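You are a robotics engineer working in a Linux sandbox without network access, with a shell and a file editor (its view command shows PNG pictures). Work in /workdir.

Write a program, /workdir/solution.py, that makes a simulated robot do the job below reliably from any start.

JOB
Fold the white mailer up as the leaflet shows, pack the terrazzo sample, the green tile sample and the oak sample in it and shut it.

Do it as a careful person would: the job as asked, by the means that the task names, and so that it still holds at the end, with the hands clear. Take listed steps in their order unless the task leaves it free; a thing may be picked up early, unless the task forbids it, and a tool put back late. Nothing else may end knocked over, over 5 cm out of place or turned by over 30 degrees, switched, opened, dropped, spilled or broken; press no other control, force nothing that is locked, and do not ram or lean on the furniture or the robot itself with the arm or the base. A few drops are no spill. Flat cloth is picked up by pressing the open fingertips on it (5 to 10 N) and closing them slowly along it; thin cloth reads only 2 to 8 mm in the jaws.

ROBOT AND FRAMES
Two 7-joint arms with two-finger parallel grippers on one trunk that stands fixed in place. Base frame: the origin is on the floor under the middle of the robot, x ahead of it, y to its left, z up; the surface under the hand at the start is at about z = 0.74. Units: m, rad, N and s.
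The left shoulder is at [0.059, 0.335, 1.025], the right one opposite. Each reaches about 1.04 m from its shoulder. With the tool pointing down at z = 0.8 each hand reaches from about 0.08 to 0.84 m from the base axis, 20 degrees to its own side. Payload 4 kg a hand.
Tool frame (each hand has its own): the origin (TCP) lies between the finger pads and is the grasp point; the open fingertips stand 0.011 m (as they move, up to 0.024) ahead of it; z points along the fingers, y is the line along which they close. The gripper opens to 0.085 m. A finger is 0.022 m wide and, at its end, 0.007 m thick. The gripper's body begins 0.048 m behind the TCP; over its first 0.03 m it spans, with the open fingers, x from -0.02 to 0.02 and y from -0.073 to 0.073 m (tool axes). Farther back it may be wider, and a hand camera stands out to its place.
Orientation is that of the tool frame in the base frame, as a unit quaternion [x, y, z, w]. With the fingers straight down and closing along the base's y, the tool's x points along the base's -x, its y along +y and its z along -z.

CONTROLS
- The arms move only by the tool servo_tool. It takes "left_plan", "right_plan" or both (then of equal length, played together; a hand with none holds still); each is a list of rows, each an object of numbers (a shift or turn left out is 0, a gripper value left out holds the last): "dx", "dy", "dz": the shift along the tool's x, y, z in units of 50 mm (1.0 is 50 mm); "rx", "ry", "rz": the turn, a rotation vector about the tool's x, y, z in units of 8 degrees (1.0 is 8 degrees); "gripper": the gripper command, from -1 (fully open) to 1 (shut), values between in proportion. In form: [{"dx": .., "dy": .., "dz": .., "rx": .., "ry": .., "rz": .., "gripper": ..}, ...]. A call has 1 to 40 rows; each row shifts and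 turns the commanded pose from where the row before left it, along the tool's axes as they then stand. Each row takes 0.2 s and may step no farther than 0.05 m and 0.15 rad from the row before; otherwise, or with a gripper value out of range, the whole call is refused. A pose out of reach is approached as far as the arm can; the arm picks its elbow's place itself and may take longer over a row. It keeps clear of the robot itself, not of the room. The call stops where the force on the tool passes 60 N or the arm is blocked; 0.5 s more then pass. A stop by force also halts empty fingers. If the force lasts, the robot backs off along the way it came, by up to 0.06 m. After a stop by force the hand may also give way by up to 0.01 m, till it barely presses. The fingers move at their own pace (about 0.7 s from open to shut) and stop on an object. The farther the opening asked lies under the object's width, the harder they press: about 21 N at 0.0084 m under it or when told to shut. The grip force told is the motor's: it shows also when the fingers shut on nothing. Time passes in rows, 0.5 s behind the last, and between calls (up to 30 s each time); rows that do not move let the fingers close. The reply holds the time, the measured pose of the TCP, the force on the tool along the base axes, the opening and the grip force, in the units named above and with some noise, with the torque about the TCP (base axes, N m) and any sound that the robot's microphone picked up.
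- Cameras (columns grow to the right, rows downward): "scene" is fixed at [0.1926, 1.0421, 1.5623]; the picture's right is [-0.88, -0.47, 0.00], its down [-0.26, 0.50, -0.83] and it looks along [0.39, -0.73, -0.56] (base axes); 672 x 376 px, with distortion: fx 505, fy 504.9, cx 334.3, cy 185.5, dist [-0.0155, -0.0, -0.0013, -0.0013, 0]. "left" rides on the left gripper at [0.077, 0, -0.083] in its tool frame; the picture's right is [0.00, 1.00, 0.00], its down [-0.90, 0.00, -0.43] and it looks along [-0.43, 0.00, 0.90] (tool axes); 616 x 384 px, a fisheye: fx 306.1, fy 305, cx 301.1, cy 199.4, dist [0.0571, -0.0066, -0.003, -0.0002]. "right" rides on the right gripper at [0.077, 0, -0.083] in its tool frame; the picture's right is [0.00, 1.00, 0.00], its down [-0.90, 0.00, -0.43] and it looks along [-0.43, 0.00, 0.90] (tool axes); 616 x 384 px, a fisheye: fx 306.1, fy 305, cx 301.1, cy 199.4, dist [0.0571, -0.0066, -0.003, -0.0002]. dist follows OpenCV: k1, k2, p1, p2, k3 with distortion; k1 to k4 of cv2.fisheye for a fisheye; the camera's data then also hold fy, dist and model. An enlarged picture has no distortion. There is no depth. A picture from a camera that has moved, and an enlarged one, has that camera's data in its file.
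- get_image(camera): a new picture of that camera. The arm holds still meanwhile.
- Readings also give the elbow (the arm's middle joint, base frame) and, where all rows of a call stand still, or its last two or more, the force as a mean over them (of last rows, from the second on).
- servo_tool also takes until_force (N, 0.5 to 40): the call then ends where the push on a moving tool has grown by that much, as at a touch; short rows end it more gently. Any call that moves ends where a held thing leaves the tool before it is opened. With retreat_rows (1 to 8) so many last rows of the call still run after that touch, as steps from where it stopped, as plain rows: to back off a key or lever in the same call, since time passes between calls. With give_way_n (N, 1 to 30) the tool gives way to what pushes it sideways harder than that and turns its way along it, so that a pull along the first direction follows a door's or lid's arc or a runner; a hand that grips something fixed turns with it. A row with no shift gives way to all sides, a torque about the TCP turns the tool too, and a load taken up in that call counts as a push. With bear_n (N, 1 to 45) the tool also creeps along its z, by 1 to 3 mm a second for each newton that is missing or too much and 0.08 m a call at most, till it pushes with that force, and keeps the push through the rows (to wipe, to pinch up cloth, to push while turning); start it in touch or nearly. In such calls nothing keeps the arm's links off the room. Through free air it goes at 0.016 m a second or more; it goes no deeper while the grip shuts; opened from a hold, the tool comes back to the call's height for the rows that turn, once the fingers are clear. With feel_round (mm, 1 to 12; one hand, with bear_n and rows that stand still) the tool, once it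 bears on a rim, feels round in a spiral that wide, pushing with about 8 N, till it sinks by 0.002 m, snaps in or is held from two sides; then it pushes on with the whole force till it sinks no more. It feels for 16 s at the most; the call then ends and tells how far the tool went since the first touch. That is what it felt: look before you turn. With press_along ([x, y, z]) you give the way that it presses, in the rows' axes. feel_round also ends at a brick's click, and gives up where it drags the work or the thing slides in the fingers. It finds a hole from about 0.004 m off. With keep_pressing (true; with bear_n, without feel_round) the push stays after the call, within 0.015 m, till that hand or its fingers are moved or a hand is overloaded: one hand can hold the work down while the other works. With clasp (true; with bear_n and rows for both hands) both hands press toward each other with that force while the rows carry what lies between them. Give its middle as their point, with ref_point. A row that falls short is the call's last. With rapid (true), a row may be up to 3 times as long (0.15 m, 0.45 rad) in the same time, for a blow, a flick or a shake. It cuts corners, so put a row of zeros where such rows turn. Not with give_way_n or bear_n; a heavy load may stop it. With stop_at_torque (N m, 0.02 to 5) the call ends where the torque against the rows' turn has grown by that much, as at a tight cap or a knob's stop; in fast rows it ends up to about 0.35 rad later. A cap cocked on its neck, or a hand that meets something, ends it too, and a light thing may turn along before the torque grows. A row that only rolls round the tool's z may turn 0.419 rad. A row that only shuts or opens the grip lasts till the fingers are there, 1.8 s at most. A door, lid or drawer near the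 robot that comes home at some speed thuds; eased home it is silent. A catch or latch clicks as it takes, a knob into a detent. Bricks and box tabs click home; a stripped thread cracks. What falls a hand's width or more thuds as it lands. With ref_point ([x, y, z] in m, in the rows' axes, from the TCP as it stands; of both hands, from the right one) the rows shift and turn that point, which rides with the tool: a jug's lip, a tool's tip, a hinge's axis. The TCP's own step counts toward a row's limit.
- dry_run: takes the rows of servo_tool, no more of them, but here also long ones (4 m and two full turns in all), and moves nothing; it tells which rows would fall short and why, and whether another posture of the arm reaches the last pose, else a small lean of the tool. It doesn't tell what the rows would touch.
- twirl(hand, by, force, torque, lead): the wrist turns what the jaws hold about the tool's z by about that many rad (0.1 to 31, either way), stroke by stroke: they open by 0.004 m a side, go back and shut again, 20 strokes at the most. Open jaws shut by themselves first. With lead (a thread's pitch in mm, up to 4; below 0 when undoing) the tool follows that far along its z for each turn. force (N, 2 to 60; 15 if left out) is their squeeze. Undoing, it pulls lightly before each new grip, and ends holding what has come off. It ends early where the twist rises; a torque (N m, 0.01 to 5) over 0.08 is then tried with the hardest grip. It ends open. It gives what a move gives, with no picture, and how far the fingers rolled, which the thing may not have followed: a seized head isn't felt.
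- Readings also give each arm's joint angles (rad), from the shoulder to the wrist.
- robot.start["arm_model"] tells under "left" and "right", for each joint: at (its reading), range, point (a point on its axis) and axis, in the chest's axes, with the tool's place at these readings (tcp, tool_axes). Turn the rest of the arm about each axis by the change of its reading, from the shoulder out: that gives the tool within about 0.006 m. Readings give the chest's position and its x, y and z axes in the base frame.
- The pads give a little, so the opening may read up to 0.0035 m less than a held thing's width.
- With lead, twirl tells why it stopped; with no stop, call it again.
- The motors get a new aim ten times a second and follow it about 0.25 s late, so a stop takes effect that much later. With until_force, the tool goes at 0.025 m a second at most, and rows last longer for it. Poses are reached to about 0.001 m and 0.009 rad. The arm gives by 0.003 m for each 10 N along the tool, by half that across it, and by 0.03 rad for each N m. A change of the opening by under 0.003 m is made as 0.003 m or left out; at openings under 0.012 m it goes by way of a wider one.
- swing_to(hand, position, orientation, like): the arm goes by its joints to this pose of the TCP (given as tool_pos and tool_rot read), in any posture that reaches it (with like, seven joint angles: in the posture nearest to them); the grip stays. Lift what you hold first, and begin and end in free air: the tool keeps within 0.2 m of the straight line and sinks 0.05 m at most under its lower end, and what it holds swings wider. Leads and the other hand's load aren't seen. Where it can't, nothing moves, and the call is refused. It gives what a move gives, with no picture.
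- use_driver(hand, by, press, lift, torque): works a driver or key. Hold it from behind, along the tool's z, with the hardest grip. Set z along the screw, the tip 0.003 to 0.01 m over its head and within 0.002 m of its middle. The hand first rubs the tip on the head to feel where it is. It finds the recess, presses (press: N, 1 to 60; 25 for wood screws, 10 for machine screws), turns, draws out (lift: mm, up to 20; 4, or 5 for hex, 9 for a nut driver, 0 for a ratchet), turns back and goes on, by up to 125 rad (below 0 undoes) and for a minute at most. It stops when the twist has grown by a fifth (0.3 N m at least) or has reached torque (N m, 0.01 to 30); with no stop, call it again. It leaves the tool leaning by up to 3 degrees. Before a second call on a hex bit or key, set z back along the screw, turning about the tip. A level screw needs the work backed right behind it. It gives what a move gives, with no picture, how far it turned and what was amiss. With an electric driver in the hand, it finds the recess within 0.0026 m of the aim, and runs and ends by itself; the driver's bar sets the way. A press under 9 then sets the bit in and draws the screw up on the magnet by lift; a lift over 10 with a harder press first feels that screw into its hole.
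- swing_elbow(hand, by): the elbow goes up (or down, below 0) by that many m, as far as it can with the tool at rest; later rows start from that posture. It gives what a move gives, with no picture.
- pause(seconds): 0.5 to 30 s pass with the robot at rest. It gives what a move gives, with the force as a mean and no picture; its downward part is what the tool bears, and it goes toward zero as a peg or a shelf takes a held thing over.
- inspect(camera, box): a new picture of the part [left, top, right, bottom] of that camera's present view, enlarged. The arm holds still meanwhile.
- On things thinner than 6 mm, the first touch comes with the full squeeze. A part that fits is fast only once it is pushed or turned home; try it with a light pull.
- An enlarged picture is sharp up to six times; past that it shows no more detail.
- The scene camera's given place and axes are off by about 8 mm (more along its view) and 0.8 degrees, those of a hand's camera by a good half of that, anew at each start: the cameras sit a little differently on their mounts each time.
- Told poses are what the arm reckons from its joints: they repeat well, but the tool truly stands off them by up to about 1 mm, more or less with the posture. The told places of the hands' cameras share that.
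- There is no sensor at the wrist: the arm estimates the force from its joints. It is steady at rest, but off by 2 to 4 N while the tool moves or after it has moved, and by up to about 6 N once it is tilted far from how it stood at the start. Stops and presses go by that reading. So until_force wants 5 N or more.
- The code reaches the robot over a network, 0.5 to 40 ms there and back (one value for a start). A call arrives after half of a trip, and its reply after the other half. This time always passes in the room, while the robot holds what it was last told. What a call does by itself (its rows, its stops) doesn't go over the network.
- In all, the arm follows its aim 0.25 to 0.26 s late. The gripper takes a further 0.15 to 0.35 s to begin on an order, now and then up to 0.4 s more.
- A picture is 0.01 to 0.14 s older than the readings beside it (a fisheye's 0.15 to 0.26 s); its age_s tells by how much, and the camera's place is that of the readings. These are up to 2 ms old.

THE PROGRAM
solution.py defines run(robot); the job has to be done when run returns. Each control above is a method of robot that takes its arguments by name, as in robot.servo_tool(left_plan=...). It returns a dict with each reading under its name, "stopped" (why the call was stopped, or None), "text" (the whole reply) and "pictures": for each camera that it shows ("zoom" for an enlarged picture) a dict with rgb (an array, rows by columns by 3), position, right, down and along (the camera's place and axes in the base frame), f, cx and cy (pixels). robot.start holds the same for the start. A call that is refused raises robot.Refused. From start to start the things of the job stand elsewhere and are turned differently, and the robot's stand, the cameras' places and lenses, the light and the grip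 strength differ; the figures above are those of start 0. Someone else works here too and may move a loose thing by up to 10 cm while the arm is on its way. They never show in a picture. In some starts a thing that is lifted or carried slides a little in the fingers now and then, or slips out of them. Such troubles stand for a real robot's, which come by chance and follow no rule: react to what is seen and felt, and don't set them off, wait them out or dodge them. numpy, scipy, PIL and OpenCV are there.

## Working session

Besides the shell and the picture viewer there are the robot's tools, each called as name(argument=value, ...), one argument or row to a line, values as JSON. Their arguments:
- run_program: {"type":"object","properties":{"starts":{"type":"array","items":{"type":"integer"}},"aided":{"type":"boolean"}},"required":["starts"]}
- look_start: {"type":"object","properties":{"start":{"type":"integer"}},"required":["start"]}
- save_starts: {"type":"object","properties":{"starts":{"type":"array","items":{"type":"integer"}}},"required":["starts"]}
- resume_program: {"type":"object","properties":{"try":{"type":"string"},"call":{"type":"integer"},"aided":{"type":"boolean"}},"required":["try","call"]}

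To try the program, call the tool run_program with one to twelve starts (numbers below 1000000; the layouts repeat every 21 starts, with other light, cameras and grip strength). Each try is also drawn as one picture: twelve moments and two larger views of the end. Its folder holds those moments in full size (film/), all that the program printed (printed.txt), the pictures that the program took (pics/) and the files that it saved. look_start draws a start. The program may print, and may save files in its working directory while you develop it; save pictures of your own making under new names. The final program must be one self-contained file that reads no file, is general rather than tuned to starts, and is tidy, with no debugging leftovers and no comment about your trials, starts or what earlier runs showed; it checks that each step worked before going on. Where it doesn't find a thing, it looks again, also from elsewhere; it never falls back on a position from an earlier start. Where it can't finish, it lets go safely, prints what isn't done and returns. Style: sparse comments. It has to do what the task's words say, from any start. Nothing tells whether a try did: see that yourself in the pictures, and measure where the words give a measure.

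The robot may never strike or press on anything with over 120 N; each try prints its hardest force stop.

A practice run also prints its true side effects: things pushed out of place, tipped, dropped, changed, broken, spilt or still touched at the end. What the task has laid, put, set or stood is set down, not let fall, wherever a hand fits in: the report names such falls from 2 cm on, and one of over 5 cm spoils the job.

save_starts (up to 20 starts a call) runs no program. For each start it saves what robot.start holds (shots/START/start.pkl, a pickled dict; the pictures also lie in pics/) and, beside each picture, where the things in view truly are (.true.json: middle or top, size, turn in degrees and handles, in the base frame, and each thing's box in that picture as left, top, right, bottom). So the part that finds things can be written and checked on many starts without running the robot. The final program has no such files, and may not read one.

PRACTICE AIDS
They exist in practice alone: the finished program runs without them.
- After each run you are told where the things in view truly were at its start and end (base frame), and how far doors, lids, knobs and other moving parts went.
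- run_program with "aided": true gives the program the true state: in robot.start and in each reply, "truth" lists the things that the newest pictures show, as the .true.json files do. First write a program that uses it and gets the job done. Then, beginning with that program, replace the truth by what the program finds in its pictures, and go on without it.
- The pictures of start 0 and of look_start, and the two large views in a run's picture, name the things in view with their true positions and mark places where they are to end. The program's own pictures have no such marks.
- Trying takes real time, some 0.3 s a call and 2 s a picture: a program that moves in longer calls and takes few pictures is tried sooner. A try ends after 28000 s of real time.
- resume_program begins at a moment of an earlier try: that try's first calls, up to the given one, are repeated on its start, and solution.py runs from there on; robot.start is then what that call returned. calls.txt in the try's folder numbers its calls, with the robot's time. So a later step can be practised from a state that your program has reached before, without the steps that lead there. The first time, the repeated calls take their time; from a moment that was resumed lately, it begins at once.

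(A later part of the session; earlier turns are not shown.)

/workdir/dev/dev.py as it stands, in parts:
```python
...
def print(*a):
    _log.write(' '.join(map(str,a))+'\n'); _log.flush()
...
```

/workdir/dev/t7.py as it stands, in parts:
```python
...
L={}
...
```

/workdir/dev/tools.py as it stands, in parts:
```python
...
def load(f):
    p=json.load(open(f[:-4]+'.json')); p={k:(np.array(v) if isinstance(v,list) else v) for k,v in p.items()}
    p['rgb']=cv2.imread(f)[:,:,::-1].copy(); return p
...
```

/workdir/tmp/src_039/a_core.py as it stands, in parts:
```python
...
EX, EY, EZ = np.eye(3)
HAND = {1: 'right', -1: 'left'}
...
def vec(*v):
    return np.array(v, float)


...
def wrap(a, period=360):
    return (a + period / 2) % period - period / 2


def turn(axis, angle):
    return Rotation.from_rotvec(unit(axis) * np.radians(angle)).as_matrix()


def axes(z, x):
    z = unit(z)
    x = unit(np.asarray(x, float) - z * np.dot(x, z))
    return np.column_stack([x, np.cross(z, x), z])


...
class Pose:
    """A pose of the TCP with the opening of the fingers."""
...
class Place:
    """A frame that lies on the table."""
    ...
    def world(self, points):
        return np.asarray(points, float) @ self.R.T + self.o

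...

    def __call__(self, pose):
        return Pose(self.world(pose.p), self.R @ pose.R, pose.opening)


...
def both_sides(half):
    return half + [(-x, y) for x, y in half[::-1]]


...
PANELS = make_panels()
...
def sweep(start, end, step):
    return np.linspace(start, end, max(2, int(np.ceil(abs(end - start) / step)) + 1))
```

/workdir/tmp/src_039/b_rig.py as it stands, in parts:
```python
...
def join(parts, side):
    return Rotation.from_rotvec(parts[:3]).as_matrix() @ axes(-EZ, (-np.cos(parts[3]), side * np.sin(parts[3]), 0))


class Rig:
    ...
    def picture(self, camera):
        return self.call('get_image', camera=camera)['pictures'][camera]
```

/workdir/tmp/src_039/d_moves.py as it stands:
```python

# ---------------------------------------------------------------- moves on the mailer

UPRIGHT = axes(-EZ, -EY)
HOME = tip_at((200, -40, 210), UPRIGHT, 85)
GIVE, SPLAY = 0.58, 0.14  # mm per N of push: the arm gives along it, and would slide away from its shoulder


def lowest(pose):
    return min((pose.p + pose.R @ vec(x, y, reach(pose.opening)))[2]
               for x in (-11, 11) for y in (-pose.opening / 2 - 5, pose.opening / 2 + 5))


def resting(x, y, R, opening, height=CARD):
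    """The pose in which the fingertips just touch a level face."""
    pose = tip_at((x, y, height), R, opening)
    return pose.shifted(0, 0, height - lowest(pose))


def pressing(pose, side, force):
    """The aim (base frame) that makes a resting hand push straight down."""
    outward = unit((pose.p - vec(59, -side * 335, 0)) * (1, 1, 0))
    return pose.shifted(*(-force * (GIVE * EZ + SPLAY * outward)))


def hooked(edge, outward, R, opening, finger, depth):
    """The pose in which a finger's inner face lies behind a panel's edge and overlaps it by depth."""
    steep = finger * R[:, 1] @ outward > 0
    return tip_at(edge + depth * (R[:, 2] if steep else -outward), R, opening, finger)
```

View /workdir/tmp/a.png

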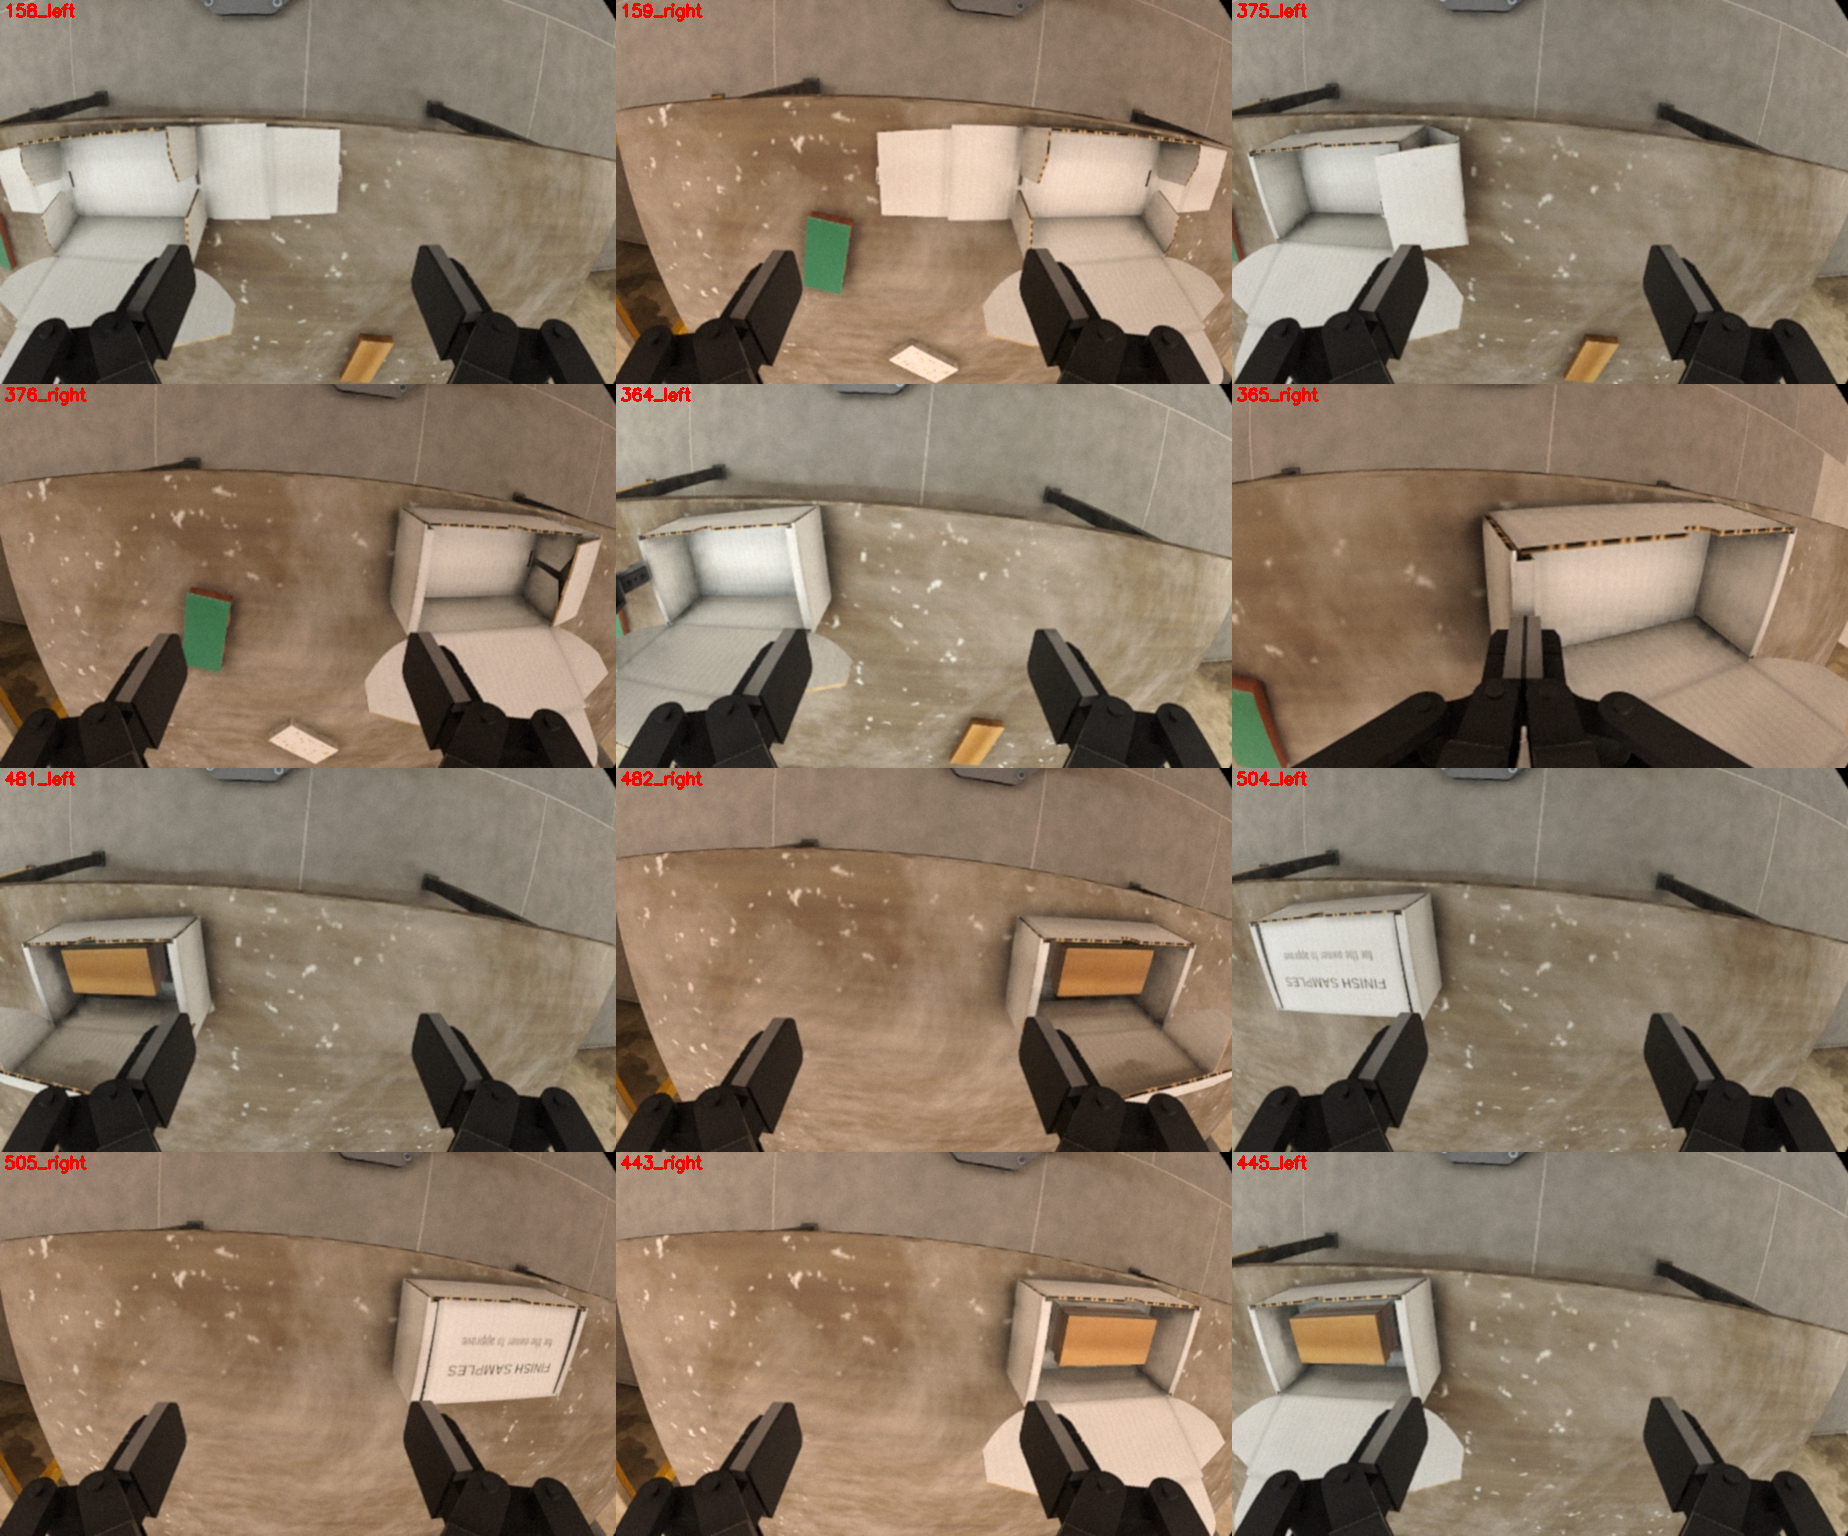

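```bash
cd /workdir && for f in x5 x7 x8 x9 x10; do echo "--- $f"; cat dev/$f.py; done; tail -12 runs/035*/solution.py; tail -12 runs/036*/solution.py; tail -8 runs/037*/solution.py; cat runs/039*/log.txt | sed 's/ ? .*//' | cut -c1-190
```

```text
--- x5
def side2(rig,M,s):
    H=hold(rig,M,-s,resting(200,0,axes((-.2,0,-1),(0,-1,0)),0),30); cam=(HAND[s],'scene')
    def go(*P,**k): rig.go(s,*[M(p.mirrored(s)) for p in P],**k)
    R=axes((0,sin(32),-cos(32)),-EY); f=-int(np.sign(R[0,1]))
    def at(x,z,w=85): return tip_at((x,18,z+5),R,w,f)
    go(at(235,190),at(235,80))
    go(*[at(93+13+120*cos(a),120*sin(a)) for a in range(40,91,10)],pace=15)
    go(*[at(90-np.interp(a,[0,90],[50,32])*sin(a)+np.interp(a,[0,60,90],[13,7,3]),72+np.interp(a,[0,90],[50,32])*cos(a)) for a in range(15,91,15)],pace=10); st(rig,M,'level',(s,)); tr(rig,'',cam)
    def two(x,z,w): return tip_at((x+w/2,18,z+5),R,w)
    go(at(56,58),pace=4)
    for x,z,w in ((58,50,40),(70,30,26),(83,22,14),(83,14,14),(83,10,14),(83,6,14),(83,1,14),(83,-4,14),(83,-9,14),(90,-9,0)):
        go(two(x,z,w),pace=3); st(rig,M,'z%d grip %s'%(z,rig.read(s,'grip_force')),(s,)); tr(rig,'',cam)
    rig.pause(3)
    go(two(83,12,14)); go(two(80,15,20)); go(two(70,15,40)); tr(rig,'open',cam)
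    go(two(70,150,40),HOME)
    unhold(rig,M,-s,H)
def run(robot):
    rig=Rig(robot); M,_=survey(rig)
    side2(rig,M,1); M,_=survey(rig)
--- x7
def upright(rig,M):
    R=axes((0,.3,-1),-EY)
    P=lambda y: M(tip_at((30,y,50),R))
    rig.go(1,P(-90).shifted(0,0,60),P(-90)); rig.go(1,P(-60),pace=5); st(rig,M,'front',(1,)); tr(rig,'',('scene','right'))
    rig.go(1,P(-85),P(-85).shifted(0,0,100))
    R=axes((-.25,-.15,-1),EX); f=int(np.sign(R[1,1]))
    def at(a,out=0):
        u=vec(0,cos(a),sin(a)); return M(hooked(on_panel('back',{'back':a},103,210)+out*u,u,R,85,f,20))
    rig.go(1,at(60,30).shifted(-100,0,60),at(60,30),at(60)); rig.go(1,*[at(b) for b in np.arange(65,106,5)],pace=15); tr(rig,'back',('scene','right'))
    rig.go(1,*[at(b) for b in np.arange(100,70,-5)],at(72,40),M(HOME),pace=20); tr(rig,'rest',('scene','right'))
def side2(rig,M,s):
    H=hold(rig,M,-s,resting(200,0,axes((-.2,0,-1),(0,-1,0)),0),30); cam=(HAND[s],'scene')
    upright(rig,M)
    def go(*P,**k): rig.go(s,*[M(p.mirrored(s)) for p in P],**k)
    f=-int(np.sign(UPRIGHT[0,1]))
    def at(x,z,w=85): return tip_at((x,-3,z),UPRIGHT,w,f)
    go(at(235,190),at(235,80))
    go(*[at(93+13+120*cos(a),120*sin(a)) for a in range(40,91,10)],pace=15); tr(rig,'up',cam)
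    go(*[at(90-52*sin(a)+np.interp(a,[0,60,90],[13,7,3]),72+50*cos(a)) for a in range(15,91,15)],pace=10); st(rig,M,'level',(s,)); tr(rig,'',cam)
    go(at(42,55),at(47,35),pace=6); tr(rig,'down',cam)
    for w in (60,40,25,15,0):
        go(tip_at((90,-3,32),UPRIGHT,w),pace=5); go(tip_at((90,-3,32),UPRIGHT,w)); st(rig,M,'w%d grip %s'%(w,rig.read(s,'grip_force')),(s,)); tr(rig,'',cam)
    rig.pause(3)
    go(tip_at((90,-3,32),UPRIGHT,30)); go(tip_at((90,-3,32),UPRIGHT,60)); tr(rig,'open',cam)
    go(tip_at((90,-3,150),UPRIGHT,60),HOME)
    unhold(rig,M,-s,H)
def run(robot):
    rig=Rig(robot); M,_=survey(rig)
    side2(rig,M,1); M,_=survey(rig)
--- x8
def proj(pic,P):
    d=np.asarray(P)/1000-pic['position']; c=vec(d@pic['right'],d@pic['down'],d@pic['along']); r=np.hypot(c[0],c[1]); t=np.arctan2(r,c[2]); t*=1+.057*t*t
    return vec(pic['cx'],pic['cy'])+pic['f']*t*c[:2]/r
def zoom(rig,s,P,w=50):
    u,v=proj(rig.picture(HAND[s]),P); rig.call('inspect',camera=HAND[s],box=[int(u-w),int(v-w*.62),int(u+w),int(v+w*.62)])
def run(robot):
    rig=Rig(robot); M,_=survey(rig); s=1
    def go(*P,**k): rig.go(s,*[M(p.mirrored(s)) for p in P],**k)
    V=tip_at((45,-12,100),axes(-EZ,(-1,-.0,0)),85)
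    def look():
        go(V.shifted(0,-30,60),V); zoom(rig,1,M.world((86,0,3))); go(V.shifted(0,-30,60))
    look(); go(HOME)
    rig.go(-1,M(V.shifted(0,-30,60).mirrored(-1)),M(V.mirrored(-1))); zoom(rig,-1,M.world((-86,0,3))); rig.go(-1,M(V.shifted(0,-30,60).mirrored(-1)),M(HOME.mirrored(-1)))
    P=lambda z,w: tip_at((90,-3,z),UPRIGHT,w); cam=('scene','right')
    go(P(120,40),P(34,40)); go(P(34,15)); go(P(34,0),P(34,0),P(34,0),P(34,0),P(34,0),P(34,0)); st(rig,M,'shut',(s,)); tr(rig,'',cam)
    for z in (28,22,16,10):
        go(P(z,0),pace=3); st(rig,M,'z%d'%z,(s,)); tr(rig,'',cam)
    go(P(28,0),pace=4); go(P(28,30)); tr(rig,'open',cam); go(P(120,40)); look(); go(HOME); survey(rig)
--- x9
def run(robot):
    J=Job(robot); rig=J.rig; J.look()
    J.fold_wings(); J.look()
    with J.backing():
        J.bend_by_tuck(1,J.angles['lid'],92,8); J.look()
        J.shut()
    J.look(); rig.pause(20); J.look()
--- x10
def roll2(self, side):
    R=axes((0,sin(24),-cos(24)),-EY)
    def at(x, z, opening=60):
        return tip_at((x, 18, z+4), R, opening, -np.sign(R[0, 1]))
    def astride(z, opening, x=90):
        return tip_at((x, 18, z), R, opening)
    self.go(side, at(235, 190), at(235, 60))
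    self.go(side, *[at(x,z) for x,z in ((200,55),(160,78),(125,98),(100,108),(75,108),(55,95),(46,78))], pace=12)
    self.go(side, at(44,62,55), at(47,48,52), at(52,36,46), pace=6)
    self.go(side, *[astride(np.interp(w,[12,43],[26,39]), w, 96-w/2) for w in sweep(43, 12.5, 3.2)], astride(18,12.5), pace=3)
    self.go(side, *[astride(18,0,90.5)]*6)
    self.note('rolled')
    clicks=self.rig.clicks
    for z in (10,4,-2,-6,-10,-14):
        self.go(side, astride(z,0,90.5), pace=3); st(self.rig,self.M,'z%d'%z)
        if self.rig.clicks>clicks or self.rig.force(side)[2]>46: break
    self.note('pressed')
    self.rig.pause(3)
    self.go(side, astride(16,0), *[astride(16,40)]*4, astride(150,40).shifted(0,-30,0), HOME)
    return self.rig.clicks>clicks
def run(robot):
    J=Job(robot); J.look(); rig=J.rig
    with J.holding(1,ON_WALL,15):
        print('click',roll2(J,-1)); J.look()
    clicks=self.rig.clicks
    for z in (10,4,-2,-6,-10,-14):
        self.go(side, astride(z,0,90.5), pace=3); st(self.rig,self.M,'z%d'%z)
        if self.rig.clicks>clicks or self.rig.force(side)[2]>46: break
    self.note('pressed')
    self.rig.pause(3)
    self.go(side, astride(16,0), *[astride(16,40)]*4, astride(150,40).shifted(0,-30,0), HOME)
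    return self.rig.clicks>clicks
def run(robot):
    J=Job(robot); J.look(); rig=J.rig
    with J.holding(1,ON_WALL,15):
        print('click',roll2(J,-1)); J.look()
    J=Job(robot); J.look(); rig=J.rig
    with J.holding(1,ON_WALL,15):
        J.bend_by_tuck(-1,-45,0,4)
    J.look()
    for i,n in enumerate(SAMP):
        J.pack(n,i); J.look(); print({k:(v['centre'],v['yaw'],v['tilt']) for k,v in J.eyes.samples.items()})
    with J.holding(-1,ON_WALL,15):
        J.bend_by_tuck(1,-22,108,8)
    J.look()
    J.crease_wings(); J.look()
    J.lower_lid(); J.look()
    J.shut(); J.look(); rig.pause(20); J.look()
    J=Job(robot); rig=J.rig; J.look(); J.both(HOME); rig.settle(1); rig.settle(-1); J.both(HOME)
    pack3(J,'oak'); J.look(); print({k:(v['centre'],v['yaw'],v['tilt']) for k,v in J.eyes.samples.items()})
    with J.holding(-1,ON_WALL,15):
        J.bend_by_tuck(1,-22,108,8)
    J.look()
    J.crease_wings(); J.look()
    J.lower_lid(); J.look()
    J.shut(); J.look(); rig.pause(20); J.look()
#387 look T: back=89 beL=89 innerL=86 outerL=90 topL=93 lid=-20 beR=90 innerR=85 wingR=1 outerR=90 topR=94 [0.509, -0.001, 0.741] -84.0 0
#389 538s pinched | r [117.5  74.8 128.4] o3 F[-0.9 -0.1  0.7] j67 [103  63] | l [-116.3   74.7  128.6] o3 F[ 2.6 -2.8  2.9] j67 [90 55]
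#392  T: back=89 front=89 beL=89 innerL=86 outerL=90 topL=93 lid=-20 beR=90 innerR=85 outerR=90 topR=94 [0.509, -0.001, 0.742] -84.0 0
#393 542s wings | r [ 80.   18.3 132.8] o3 F[-0.9  0.8 -0.8] j67 [ 54 -46] | l [-79.5  18.1 132.9] o3 F[ 0.6 -4.4 -0.6] j67 [ 51 -48]
#396  T: back=91 front=89 innerL=86 wingL=94 outerL=90 topL=93 lid=-2 innerR=85 wingR=93 outerR=90 topR=94 [0.511, 0.0, 0.741] -85.0 0
#397 549s lowered | r [ 80.9 -15.7  90.3] o3 F[-5.3 -0.9  2.1] j67 [-33 -64] | l [-81.5 -16.7  89.7] o3 F[ 0.7 -1.5 -0.2] j67 [  80 -161]
#400  T: back=91 front=90 innerL=86 wingL=91 outerL=90 topL=93 lid=44 innerR=85 wingR=90 outerR=90 topR=94 [0.511, 0.0, 0.742] -85.0 0
#407 look T: back=91 front=90 innerL=86 wingL=84 outerL=90 topL=93 lid=23 innerR=85 wingR=84 outerR=90 topR=94 [0.511, 0.0, 0.741] -85.0 0
#412 590s bent | r [ 56.2 -24.2 144. ] o3 F[-1.9  0.6 -2. ] j67 [61 86] | l [-39.8  64.5  45.4] o0 F[ 2.1 -1.7  1.3] j67 [ 93 -45]
#415  T: back=91 front=90 beL=90 innerL=86 wingL=84 outerL=90 topL=93 lid=25 innerR=85 wingR=84 outerR=90 topR=94 tuck=89 [0.514, 0.001, 0.742] -84.0 0
#421 look T: back=91 front=90 beL=90 innerL=86 wingL=84 outerL=90 topL=93 lid=24 innerR=85 wingR=84 outerR=90 topR=94 tuck=49 [0.511, 0.001, 0.741] -85.0 0
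#423 619s squeezed | r [ 14.7 -11.8 109.4] o47 F[-0.1 -2.2  5.5] j67 [46 37] | l [-38.7  65.2  45.6] o0 F[1.8 0.3 0.3] j67 [ 93 -45]
#426  T: back=90 front=90 beL=90 feL=90 innerL=86 wingL=88 outerL=90 topL=94 lid=44 wingR=88 outerR=90 topR=94 tuck=110 [0.511, 0.0, 0.741] -84.0 0
#427 622s entered | r [ 14.9 -18.2  90.1] o47 F[ 0.3 -2.3  4.4] j67 [23 11] | l [-38.8  65.1  45.5] o0 F[1.8 0.2 0.5] j67 [ 93 -45]
#430  T: back=91 front=90 beL=90 feL=90 innerL=86 wingL=89 outerL=90 topL=94 lid=59 beR=90 feR=90 innerR=86 wingR=89 outerR=90 topR=94 tuck=114 [0.511, 0.0, 0.741] -84.0 0
#432 627s pressed | r [ 15.2 -39.1  70.2] o71 F[-1.1  1.5  3. ] j67 [51 42] | l [-38.7  65.2  45.4] o0 F[ 3.1  0.5 -0.2] j67 [ 93 -45]
#435  T: back=91 front=89 beL=90 feL=90 innerL=87 wingL=88 outerL=90 topL=93 lid=91 beR=90 feR=90 innerR=86 wingR=89 outerR=90 topR=94 tuck=89 [0.511, 0.0, 0.741] -84.0 0
#442 look T: back=91 front=89 beL=90 feL=90 innerL=87 wingL=88 outerL=90 topL=93 lid=92 beR=90 innerR=86 wingR=89 outerR=90 topR=94 tuck=88 [0.511, 0.0, 0.741] -84.0 0
#446 look T: back=91 front=89 innerL=87 wingL=88 outerL=90 topL=93 lid=92 innerR=86 wingR=89 outerR=90 topR=94 tuck=88 None None None
```

```bash
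cd /workdir && cat > src/c_eyes.py <<'P'

# ---------------------------------------------------------------- seeing

TABLE_Z = 740.0
SAMPLES = {'terrazzo': (100, 52, 16), 'green tile': (105, 50, 16), 'oak': (110, 52, 16)}
CELL = 4.0
GRID = np.stack(np.meshgrid(np.arange(240, 1060, CELL), np.arange(-680, 680, CELL), indexing='ij'), -1)


def raster(polygons, corner=GRID[0, 0], shape=GRID.shape[:2]):
    mask = np.zeros(shape, np.uint8)
    for polygon in polygons:
        cells = (np.asarray(polygon)[:, :2] - corner) / CELL
        cv2.fillPoly(mask, [np.round(16 * cells[:, ::-1]).astype(np.int32)], 1, shift=4)
    return mask


def lifted(outline, z=0.0):
    outline = np.asarray(outline, float)
    return np.concatenate([outline, np.full(outline.shape[:-1] + (1,), z)], -1)


def oblong(length, width, z=0.0):
    return lifted(both_sides([(length / 2, -width / 2), (length / 2, width / 2)]), z)


BLANK = [lifted(panel[3]) for panel in PANELS.values()]


class View:
    """A picture of a hand's camera. mount corrects the camera's told place and axes."""

    def __init__(self, picture, side, mount):
        self.side, self.mount = side, mount
        self.rgb = picture['rgb'].astype(np.float32)
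        self.origin = 1000 * np.array(picture['position'])
        self.R = np.column_stack([picture[name] for name in ('right', 'down', 'along')])
        self.centre, self.focal = vec(picture['cx'], picture['cy']), vec(picture['f'], picture['fy'])
        self.lens = np.r_[np.array(picture['dist'])[::-1], 1]
        bright = cv2.blur(self.rgb.max(2), (3, 3))
        dark = cv2.morphologyEx(np.uint8(bright < .36 * np.median(bright[:240])), cv2.MORPH_OPEN, np.ones((7, 7)))
        self.clear = np.float32(cv2.dilate(dark, np.ones((23, 23))) == 0)

    def eye(self):
        return self.origin + self.R @ self.mount[:3]

    def project(self, points, mount=None):
        mount = self.mount if mount is None else mount
        local = ((points - self.origin) @ self.R - mount[:3]) @ Rotation.from_rotvec(mount[3:], degrees=True).as_matrix()
        radius = np.maximum(np.hypot(local[..., 0], local[..., 1]), 1e-9)
        angle = np.minimum(np.arctan2(radius, local[..., 2]), 1.4)
        return self.centre + self.focal * local[..., :2] * (angle * np.polyval(self.lens, angle ** 2) / radius)[..., None]

    @staticmethod
    def read(image, pixels):
        return cv2.remap(image, np.float32(pixels), None, cv2.INTER_LINEAR, borderMode=cv2.BORDER_CONSTANT)

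    def from_above(self, height):
        """The colours of a level plane on GRID, and where they are seen."""
        pixels = self.project(lifted(GRID, TABLE_Z + height))
        return self.read(self.rgb, pixels), self.read(self.clear, pixels) > .99


def search(evidence, polygons, yaws, rim):
    """Finds the place where the evidence is high in the polygons and low round them."""
    size = int(max(np.linalg.norm(polygon, axis=1).max() for polygon in polygons) / CELL) + rim + 2
    padded = np.pad(np.float32(evidence), size)
    best = -np.inf, None
    for yaw in yaws:
        inside = raster([polygon @ turn(EZ, yaw).T for polygon in polygons], -size * CELL, (2 * size + 1,) * 2)
        around = cv2.dilate(inside, np.ones((2 * rim + 1,) * 2)) - inside
        score = cv2.matchTemplate(padded, np.float32(inside / inside.sum() - around / around.sum()) / 2, cv2.TM_CCORR)
        cell = np.unravel_index(score.argmax(), score.shape)
        if score[cell] > best[0]:
            best = score[cell], Place(*GRID[cell], yaw, TABLE_Z)
    return best


def blend(maps):
    return sum(value * seen for value, seen in maps) / np.maximum(sum(seen * 1. for _, seen in maps), 1)
P
cat > dev/v1.py <<'P'
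from chk import *
import json,time
from t7 import L
PO=json.load(open('/workdir/tmp/poses.json'))
rows=[]
for n in range(21):
    S=pickle.load(open('/workdir/shots/%d/start.pkl'%n,'rb'))
    V=[View(S['pictures'][HAND[s]],s,np.zeros(6)) for s in HAND]
    t=time.time(); maps=[]; ims=[]
    near=(abs(GRID[...,0]-620)<230)&(abs(GRID[...,1])<380)
    for v in V:
        rgb,seen=v.from_above(3); px=rgb[seen&near]
        white=np.median(px[px[:,2]>=np.percentile(px[:,2],88)],0); v.white=white
        maps.append((np.clip((rgb[...,2]/white[2]-.8)*10,-1,1),seen)); ims.append(np.clip(rgb/white*220,0,255)*seen[...,None])
    sc,P=search(blend(maps),BLANK,range(0,360,3),5)
    T=PO[str(n)]
    print(n,'%.2f'%sc,np.round([P.x-T[0]*1000,P.y-T[1]*1000,wrap(P.yaw-np.degrees(T[2]))],1),V[0].white,V[1].white,'%.1fs'%(time.time()-t))
    rows.append(np.hstack(ims)[::-1,::-1,::-1])
rows+=[rows[0]*0]*0
cv2.imwrite('/workdir/tmp/a.png',np.vstack([np.hstack(rows[i:i+3]) for i in range(0,21,3)]))
P
cd dev && python3 v1.py
```

```text
0 0.83 [ 0.2  0.9 -0.8] [219.4 216.8 214.9] [224.5 221.9 215.4] 0.2s
1 0.82 [-0.7 -4.6 -1.1] [204.2 207.3 204.6] [196.4 194.5 190.7] 0.2s
2 0.80 [-5.6  5.4  0.3] [218.7 217.8 210.4] [202.1 210.4 210.5] 0.2s
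3 0.85 [-0.7 -0.5 -0.6] [235.2 227.8 217.7] [226.1 222.6 219.4] 0.2s
4 0.80 [-3.8  6.3 -0.4] [238.7 240.9 245.5] [254.8 250.1 241.6] 0.2s
5 0.90 [-1.   1.9 -0.2] [232.9 237.  233.7] [205.1 201.7 193.6] 0.2s
6 0.87 [-3.3 -2.4 -0.7] [244.3 244.  245.6] [195.6 190.  189.2] 0.2s
7 0.84 [-1.8  6.  -1.6] [222.1 222.8 224.7] [212.1 208.  202.7] 0.2s
8 0.84 [-1.2 -0.7  0.6] [239.7 214.1 194.9] [193.7 192.8 187.5] 0.2s
9 0.83 [-4.1  2.9 -0.6] [233.8 231.3 225.7] [238.9 232.2 230.1] 0.2s
10 0.89 [-0.1 -7.7  0.7] [250.7 234.9 221.5] [247.9 248.6 240.8] 0.2s
11 0.81 [-3.9  8.6 -1.8] [209.2 210.8 211.6] [248.  250.8 253.8] 0.2s
12 0.88 [2.2 1.2 0.2] [210.7 212.7 206.5] [209.2 210.5 210.4] 0.2s
13 0.85 [ 2.3  0.7 -0.7] [254.9 255.  253.7] [230.4 235.1 229.7] 0.2s
14 0.88 [ 0.2  0.1 -0.1] [184.2 183.5 181.6] [224.4 234.  233.8] 0.2s
15 0.84 [ 2.8 -1.8 -1. ] [206.8 211.3 212.7] [255. 255. 255.] 0.2s
16 0.84 [-4.8 -4.4 -1.6] [206.1 205.3 205.1] [216.6 213.  207.1] 0.2s
17 0.80 [-0.1 -5.3  0.5] [224.1 221.6 211.7] [218.6 223.3 215.9] 0.2s
18 0.92 [-5.9  1.4  0.3] [255. 255. 255.] [162.5 161.5 160.7] 0.2s
19 0.86 [-2.8  2.7 -0.3] [226.5 229.4 232.1] [222.9 227.6 229.5] 0.2s
20 0.84 [-3.6 -9.3 -2.2] [210.4 210.8 209.8] [238.8 234.7 232.9] 0.2s[ WARN:0@5.011] global loadsave.cpp:1063 imwrite_ Unsupported depth image for selected encoder is fallbacked to CV_8U.
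```

View /workdir/tmp/a.png

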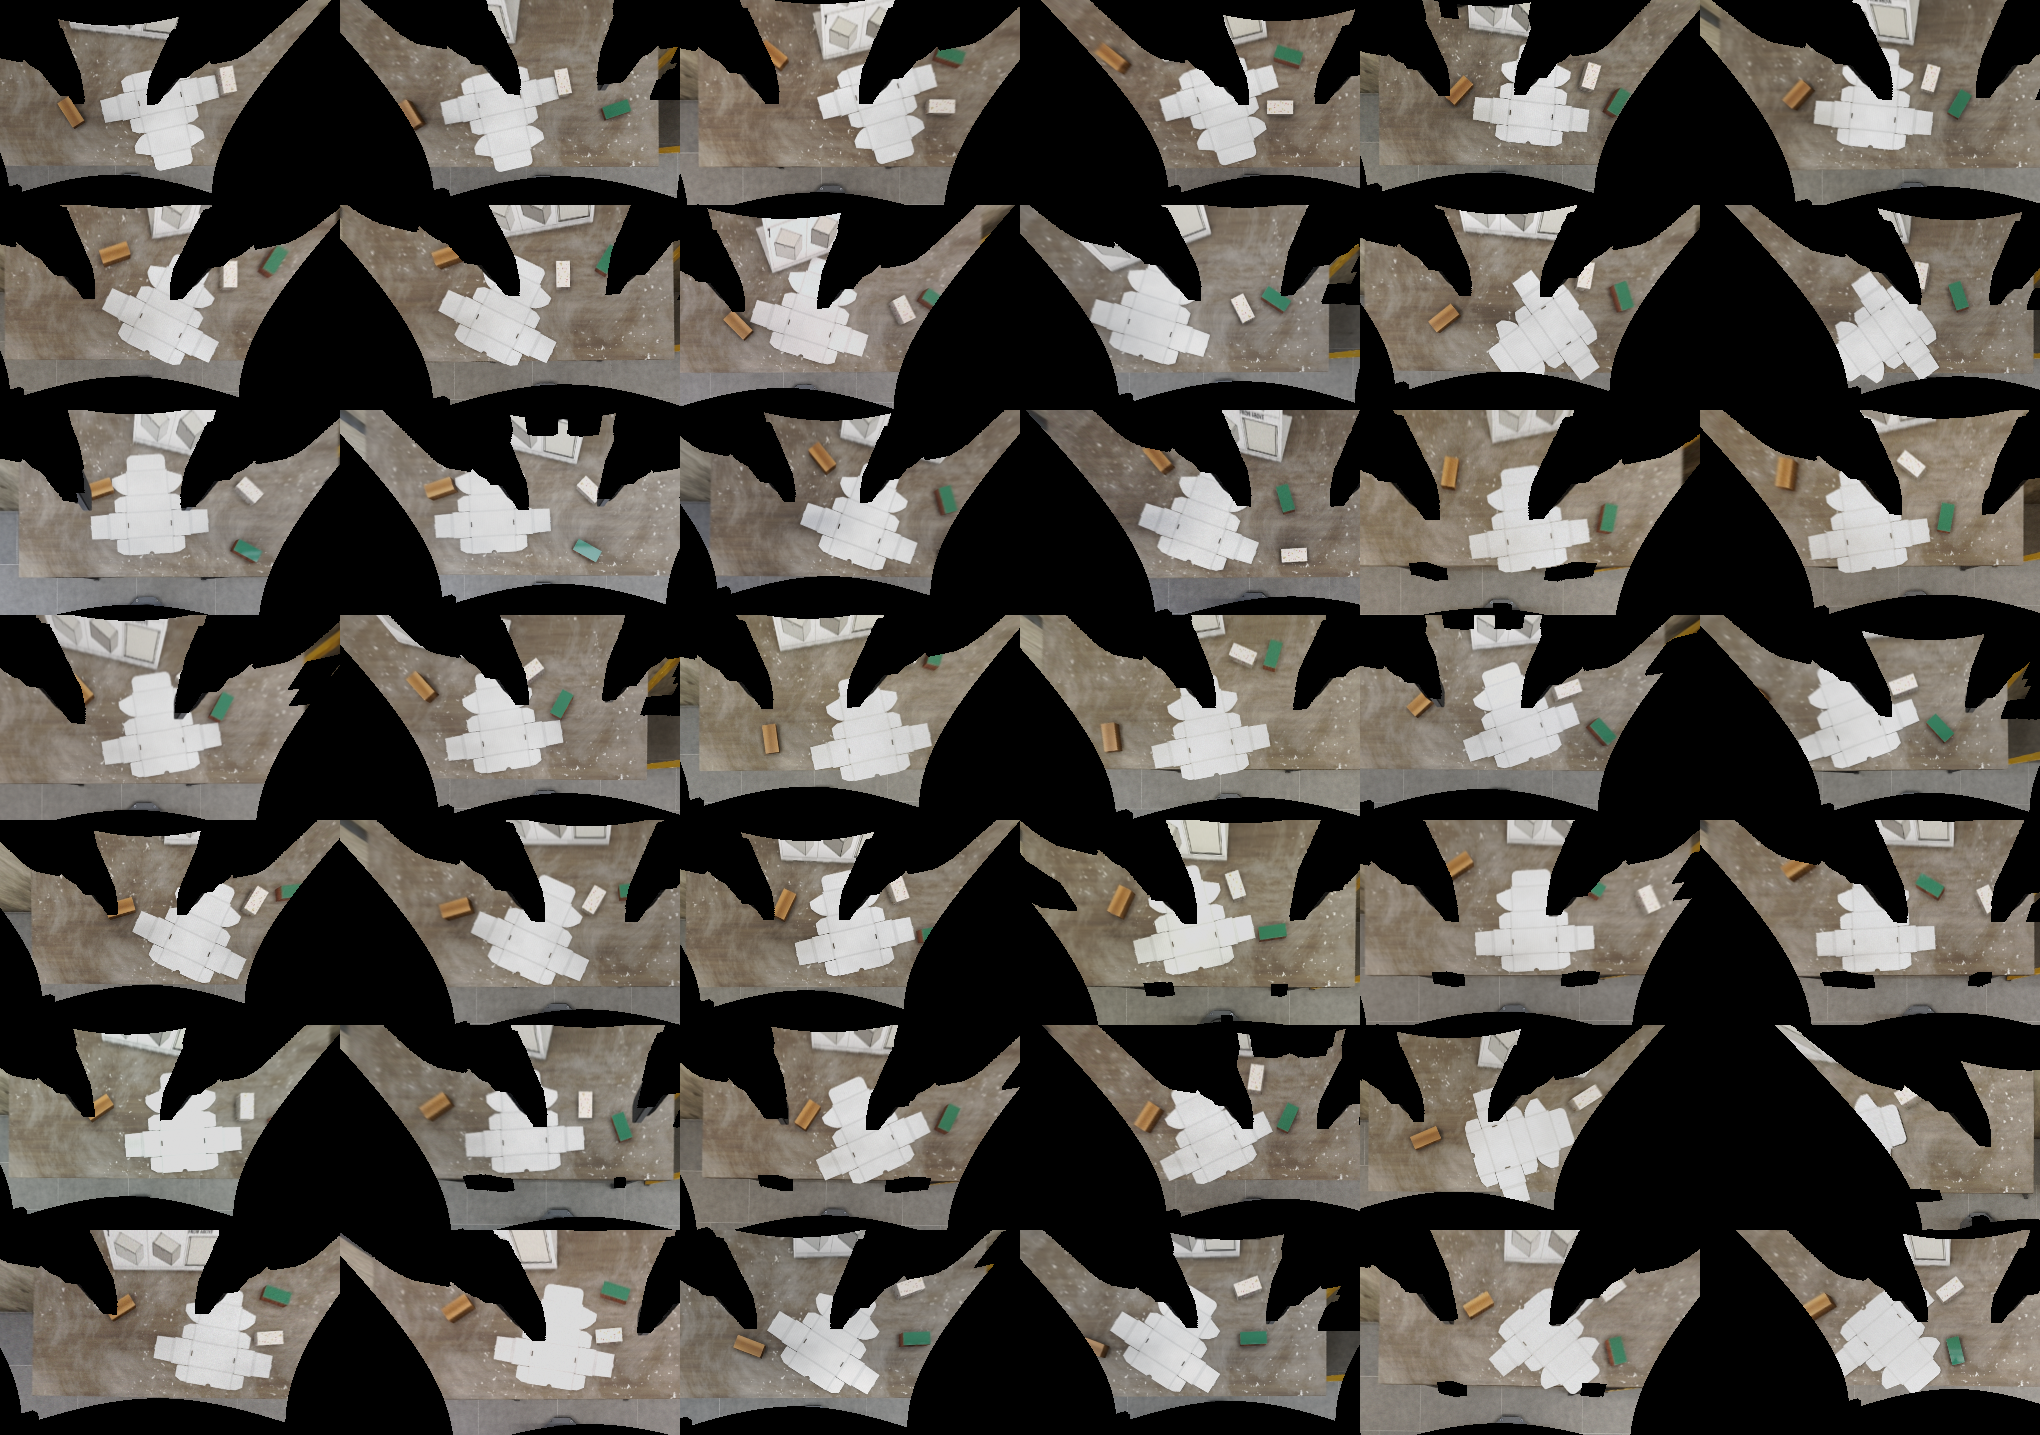

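```bash
cd /workdir/dev && cat > v2.py <<'P'
from chk import *
import json,time
from t7 import L
PO=json.load(open('/workdir/tmp/poses.json'))
for n in range(21):
    S=pickle.load(open('/workdir/shots/%d/start.pkl'%n,'rb'))
    V=[View(S['pictures'][HAND[s]],s,np.zeros(6)) for s in HAND]
    near=(abs(GRID[...,0]-620)<230)&(abs(GRID[...,1])<380); out=[]; col={}
    for v in V:
        rgb,seen=v.from_above(3); px=rgb[seen&near]
        white=np.median(px[px[:,2]>=np.percentile(px[:,2],88)],0); v.white=white
        rgb,seen=v.from_above(0); c=np.log((rgb+1)/white); brown=c[...,0]-c[...,2]
        ok=seen&(c[...,2]<-.25)&(abs(GRID[...,1])<480)
        k=5; step=np.zeros(len(GRID))
        for i in range(15,80):
            m=ok[i-k:i+k].all(0)
            if m.sum()>20: step[i]=np.median(brown[i:i+k,m].mean(0)-brown[i-k:i,m].mean(0))
        i=step.argmax(); o=step.copy(); o[i-6:i+7]=0
        out.append('%d (%.2f / %.2f)'%(GRID[i,0,0]-2,step[i],o.max()))
        rgb,seen=v.from_above(16); c=np.log((rgb+1)/white)
        for k,t in L[n].items():
            if 'sample' in k:
                P=Place(t['centre'][0]*1000,t['centre'][1]*1000,t['yaw'],0); m=(raster([P.world(oblong(80,30))])>0)&seen
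                if m.sum()>80: col.setdefault(k[0],[]).append(np.median(c[m],0))
        m=ok&(GRID[...,0]>460)&(GRID[...,0]<800); col.setdefault('table',[]).append(np.median(c[m],0))
    f=lambda c:'(%.2f %.2f %.2f)'%(c[1],c[0]-c[2],c[1]-(c[0]+c[2])/2)
    print(n,*out,'|',*[k+f(np.mean(col[k],0)) for k in sorted(col)])
P
python3 v2.py
```

```text
0 390 (0.13 / 0.01) 394 (0.11 / 0.04) | g(-0.63 -0.52 0.56) o(-0.75 0.75 0.07) t(-0.02 0.06 0.00) table(-0.65 0.22 0.02)
1 386 (0.15 / 0.02) 390 (0.14 / 0.02) | g(-0.64 -0.39 0.51) o(-0.70 0.91 0.09) t(-0.06 0.07 0.00) table(-0.70 0.28 0.01)
2 382 (0.12 / 0.02) 398 (0.13 / 0.02) | g(-0.64 -0.40 0.50) o(-0.72 0.86 0.08) t(-0.01 0.07 -0.00) table(-0.69 0.26 0.04)
3 434 (0.12 / 0.02) 438 (0.10 / 0.02) | g(-0.53 -0.38 0.47) o(-0.63 0.90 0.11) t(0.01 0.05 0.00) table(-0.63 0.23 0.02)
4 386 (0.16 / 0.01) 390 (0.11 / 0.01) | g(-0.54 -0.53 0.51) o(-0.62 0.72 0.06) t(-0.03 0.07 -0.00) table(-0.56 0.16 0.01)
5 386 (0.19 / 0.01) 390 (0.15 / 0.04) | g(-0.58 -0.42 0.50) o(-0.63 0.78 0.08) t(-0.00 0.06 0.00) table(-0.64 0.25 0.03)
6 398 (0.13 / 0.00) 390 (0.13 / 0.00) | g(-0.38 -0.41 0.30) o(-0.52 0.72 0.09) t(-0.00 0.04 0.00) table(-0.49 0.13 0.01)
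7 386 (0.18 / 0.02) 390 (0.20 / 0.01) | g(-0.60 -0.43 0.49) o(-0.73 0.90 0.09) t(-0.02 0.04 -0.00) table(-0.71 0.21 0.02)
8 434 (0.18 / 0.01) 418 (0.14 / 0.01) | g(-0.51 -0.37 0.49) o(-0.59 0.93 0.14) t(0.02 0.04 0.00) table(-0.54 0.26 0.04)
9 402 (0.13 / 0.01) 382 (0.11 / 0.01) | g(-0.50 -0.46 0.48) o(-0.51 0.73 0.10) t(-0.01 0.05 0.00) table(-0.55 0.19 0.02)
10 438 (0.13 / 0.01) 438 (0.11 / 0.02) | g(-0.52 -0.37 0.49) o(-0.52 0.61 0.06) t(-0.03 0.05 0.00) table(-0.54 0.23 0.04)
11 434 (0.14 / 0.01) 438 (0.11 / 0.01) | g(-0.58 -0.51 0.54) o(-0.56 0.80 0.12) t(0.00 0.04 -0.00) table(-0.56 0.19 0.02)
12 390 (0.11 / 0.02) 398 (0.17 / 0.02) | o(-0.63 0.85 0.11) t(-0.00 0.06 0.00) table(-0.63 0.24 0.03)
13 390 (0.14 / 0.01) 390 (0.15 / 0.02) | g(-0.56 -0.43 0.55) o(-0.64 0.92 0.13) t(0.00 0.05 0.01) table(-0.63 0.28 0.05)
14 426 (0.13 / 0.01) 430 (0.11 / 0.01) | g(-0.52 -0.48 0.52) o(-0.61 0.89 0.13) t(0.00 0.05 0.00) table(-0.56 0.22 0.02)
15 438 (0.15 / 0.01) 446 (0.12 / 0.01) | g(-0.54 -0.55 0.54) o(-0.59 0.81 0.12) t(0.01 0.04 0.00) table(-0.57 0.18 0.04)
16 438 (0.17 / 0.01) 430 (0.09 / 0.01) | g(-0.61 -0.42 0.51) o(-0.56 0.74 0.09) t(-0.04 0.06 0.00) table(-0.64 0.27 0.03)
17 386 (0.19 / 0.01) 390 (0.15 / 0.05) | o(-0.70 0.86 0.10) t(-0.09 0.08 0.00) table(-0.57 0.26 0.03)
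18 378 (0.12 / 0.02) 386 (0.15 / 0.02) | g(-0.50 -0.41 0.46) o(-0.61 0.86 0.10) t(-0.00 0.03 0.00) table(-0.60 0.23 0.01)
19 390 (0.15 / 0.01) 386 (0.13 / 0.02) | g(-0.61 -0.53 0.52) o(-0.70 0.73 0.08) t(-0.03 0.05 -0.00) table(-0.59 0.15 0.02)
20 438 (0.09 / 0.01) 430 (0.08 / 0.01) | g(-0.53 -0.39 0.44) o(-0.47 0.71 0.10) t(-0.02 0.03 0.00) table(-0.52 0.21 0.02)
```

```bash
cd /workdir
python3 - <<'P'
s=open('/workdir/src/a_core.py').read()
s=s.replace('''    def __call__(self, pose):
        return Pose(self.world''','''    def moved(self, x, y):
        return Place(*self.world((x, y, 0))[:2], self.yaw, self.z)

    def toward(self, other, t):
        return Place(*(self.o + t * (other.o - self.o))[:2], self.yaw + t * wrap(other.yaw - self.yaw), self.z)

    def distance(self, other):
        return np.linalg.norm(self.o - other.o)

    def __call__(self, pose):
        return Pose(self.world''')
open('/workdir/src/a_core.py','w').write(s)
P
cat > src/d_plan.py <<'P'

# ---------------------------------------------------------------- making room

MIDDLE = 40  # the blank turns in the least room about this Y
WORK_ROOM = [oblong(660, 200), oblong(340, 420) + (0, 80, 0)]
UPRIGHT_REACH = 700


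def side_of(point):
    return 1 if point[1] < 0 else -1


def from_shoulder(points, side):
    return (np.asarray(points)[..., :2] - vec(59, -335 * side))


def strokes(start, goal):
    """The places of the blank's middle as it is slid; big turns are made at the goal, a part at a time."""
    start, goal = start.moved(0, MIDDLE), goal.moved(0, MIDDLE)
    angle = wrap(goal.yaw - start.yaw)
    stops = [start, goal]
    if abs(angle) > 62:
        stops[1:] = [Place(goal.x, goal.y, start.yaw + a, goal.z) for a in sweep(0, angle, 60)]
        stops = stops[start.distance(goal) < 25:]
        stops[0] = start
    return [[a.toward(b, t) for t in np.linspace(0, 1, 13)] for a, b in zip(stops, stops[1:])]


def swept(start, goal):
    return [place.moved(0, -MIDDLE).world(panel) for stroke in strokes(start, goal) for place in stroke for panel in BLANK]


def rim(name, place):
    length, width, _ = SAMPLES[name]
    corners = place.world(oblong(length, width))
    return np.concatenate([np.linspace(a, b, 8, endpoint=False) for a, b in zip(corners, np.roll(corners, -1, 0))])


class Room:
    """Tells how far points are from some polygons."""

    def __init__(self, polygons):
        self.field = CELL * ndimage.distance_transform_edt(raster(polygons) == 0) if polygons else np.full(GRID.shape[:2], 999)

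    def __call__(self, points):
        cells = np.clip(np.round((points[..., :2] - GRID[0, 0]) / CELL).astype(int), 0, vec(*GRID.shape[:2]).astype(int) - 1)
        return self.field[cells[..., 0], cells[..., 1]]


def plan_drag(name, samples, needed, obstacles, edge):
    """None if a sample lies well; else how much it rubs on its best way to a good place, and that shift."""
    place, side = samples[name], side_of(samples[name].o)
    points = rim(name, place)
    others = [rim(other, at) for other, at in samples.items() if other != name]
    needed, apart, obstacles = Room(needed), Room(others), Room(obstacles + others)
    if (needed(points).min() > 8 and apart(points).min() > 28
            and np.linalg.norm(from_shoulder(place.o, side)) < UPRIGHT_REACH):
        return None
    goals = GRID[::3, ::3].reshape(-1, 2)
    goals = goals[(np.linalg.norm(from_shoulder(goals, side), axis=1) < UPRIGHT_REACH - 20) & (goals[:, 0] > edge + 75)
                  & (-side * goals[:, 1] > 0) & (abs(goals[:, 1]) < max(440, abs(place.y)))]
    shifts = lifted(goals - place.o[:2])
    there = points + shifts[:, None]
    lack = np.maximum(24 - needed(there).min(1), 0) + np.maximum(48 - apart(there).min(1), 0)
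    way = points + shifts[:, None, None] * np.linspace(0, 1, 16)[:, None, None]
    rub = np.maximum(np.minimum(obstacles(points), 10) - obstacles(way), 0).mean(2).sum(1) + lack
    best = np.argmin(np.linalg.norm(shifts, axis=1) + 60 * rub)
    return rub[best], shifts[best]
P
mv src/d_moves.py src/e_moves.py; mv src/e_steps.py src/f_steps.py
cat > dev/t9.py <<'P'
from t7 import *
PO=json.load(open('/workdir/tmp/poses.json'))
rng=np.random.default_rng(int(sys.argv[1])); J=float(sys.argv[2])
img=np.full((5*260,5*390,3),255,np.uint8)
for n,T in L.items():
    ox,oy=(n%5)*390+195,(n//5)*260+255
    px=lambda P:np.c_[ox-P[:,1]*.3,oy-(P[:,0]-250)*.3].astype(np.int32)
    M=Place(PO[str(n)][0]*1000,PO[str(n)][1]*1000,np.degrees(PO[str(n)][2]),740)
    edge=435 if n in (3,8,10,11,14,15,16,20) else 388
    B=Place(max(edge+60,min(edge+85,480)),0,-90,740)
    for p in BLANK: cv2.polylines(img,[px(M.world(p))],True,(90,90,90)); cv2.polylines(img,[px(B.world(p))],True,(255,200,200))
    S={k[:-7]:Place(v['centre'][0]*1000+rng.normal()*J,v['centre'][1]*1000+rng.normal()*J,v['yaw'],740) for k,v in T.items() if 'sample' in k}
    C={'t':(180,180,255),'g':(0,160,0),'o':(0,130,255)}
    for k,P in S.items(): cv2.polylines(img,[px(rim(k,P))],True,C[k[0]])
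    out=[]
    for it in range(10):
        there=M.distance(B)<8 and abs(wrap(M.yaw-B.yaw))<3
        sw=[] if there else swept(M,B)
        if not there and min(Room(sw)(rim(k,P)).min() for k,P in S.items())>8:
            out.append('slide x%d'%len(strokes(M,B))); M=B; continue
        plans={k:plan_drag(k,S,sw+[B.world(p) for p in WORK_ROOM],[M.world(p) for p in BLANK],edge) for k in S}
        plans={k:v for k,v in plans.items() if v}
        if not plans: break
        k=min(plans,key=lambda k:plans[k][0]); rub,d=plans[k]; P=S[k]; S[k]=Place(P.x+d[0],P.y+d[1],P.yaw,740)
        cv2.polylines(img,[px(np.array([P.o,S[k].o]))],False,(0,0,255)); out.append('%s %s r%.1f'%(k[0],d[:2].round(),rub))
    for k,P in S.items(): cv2.fillPoly(img,[px(rim(k,P))],C[k[0]])
    cv2.putText(img,str(n),(ox-190,oy-10),0,.6,(0,0,0),2)
    print(n,' | '.join(out))
cv2.imwrite('/workdir/tmp/a.png',img)
P
cd dev && python3 t9.py 0 0
```

```text
Traceback (most recent call last):
  File "/workdir/dev/t9.py", line 18, in <module>
    sw=[] if there else swept(M,B)
                        ~~~~~^^^^^
  File "<string>", line 393, in swept
  File "<string>", line 387, in strokes
TypeError: slice indices must be integers or None or have an __index__ method
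```

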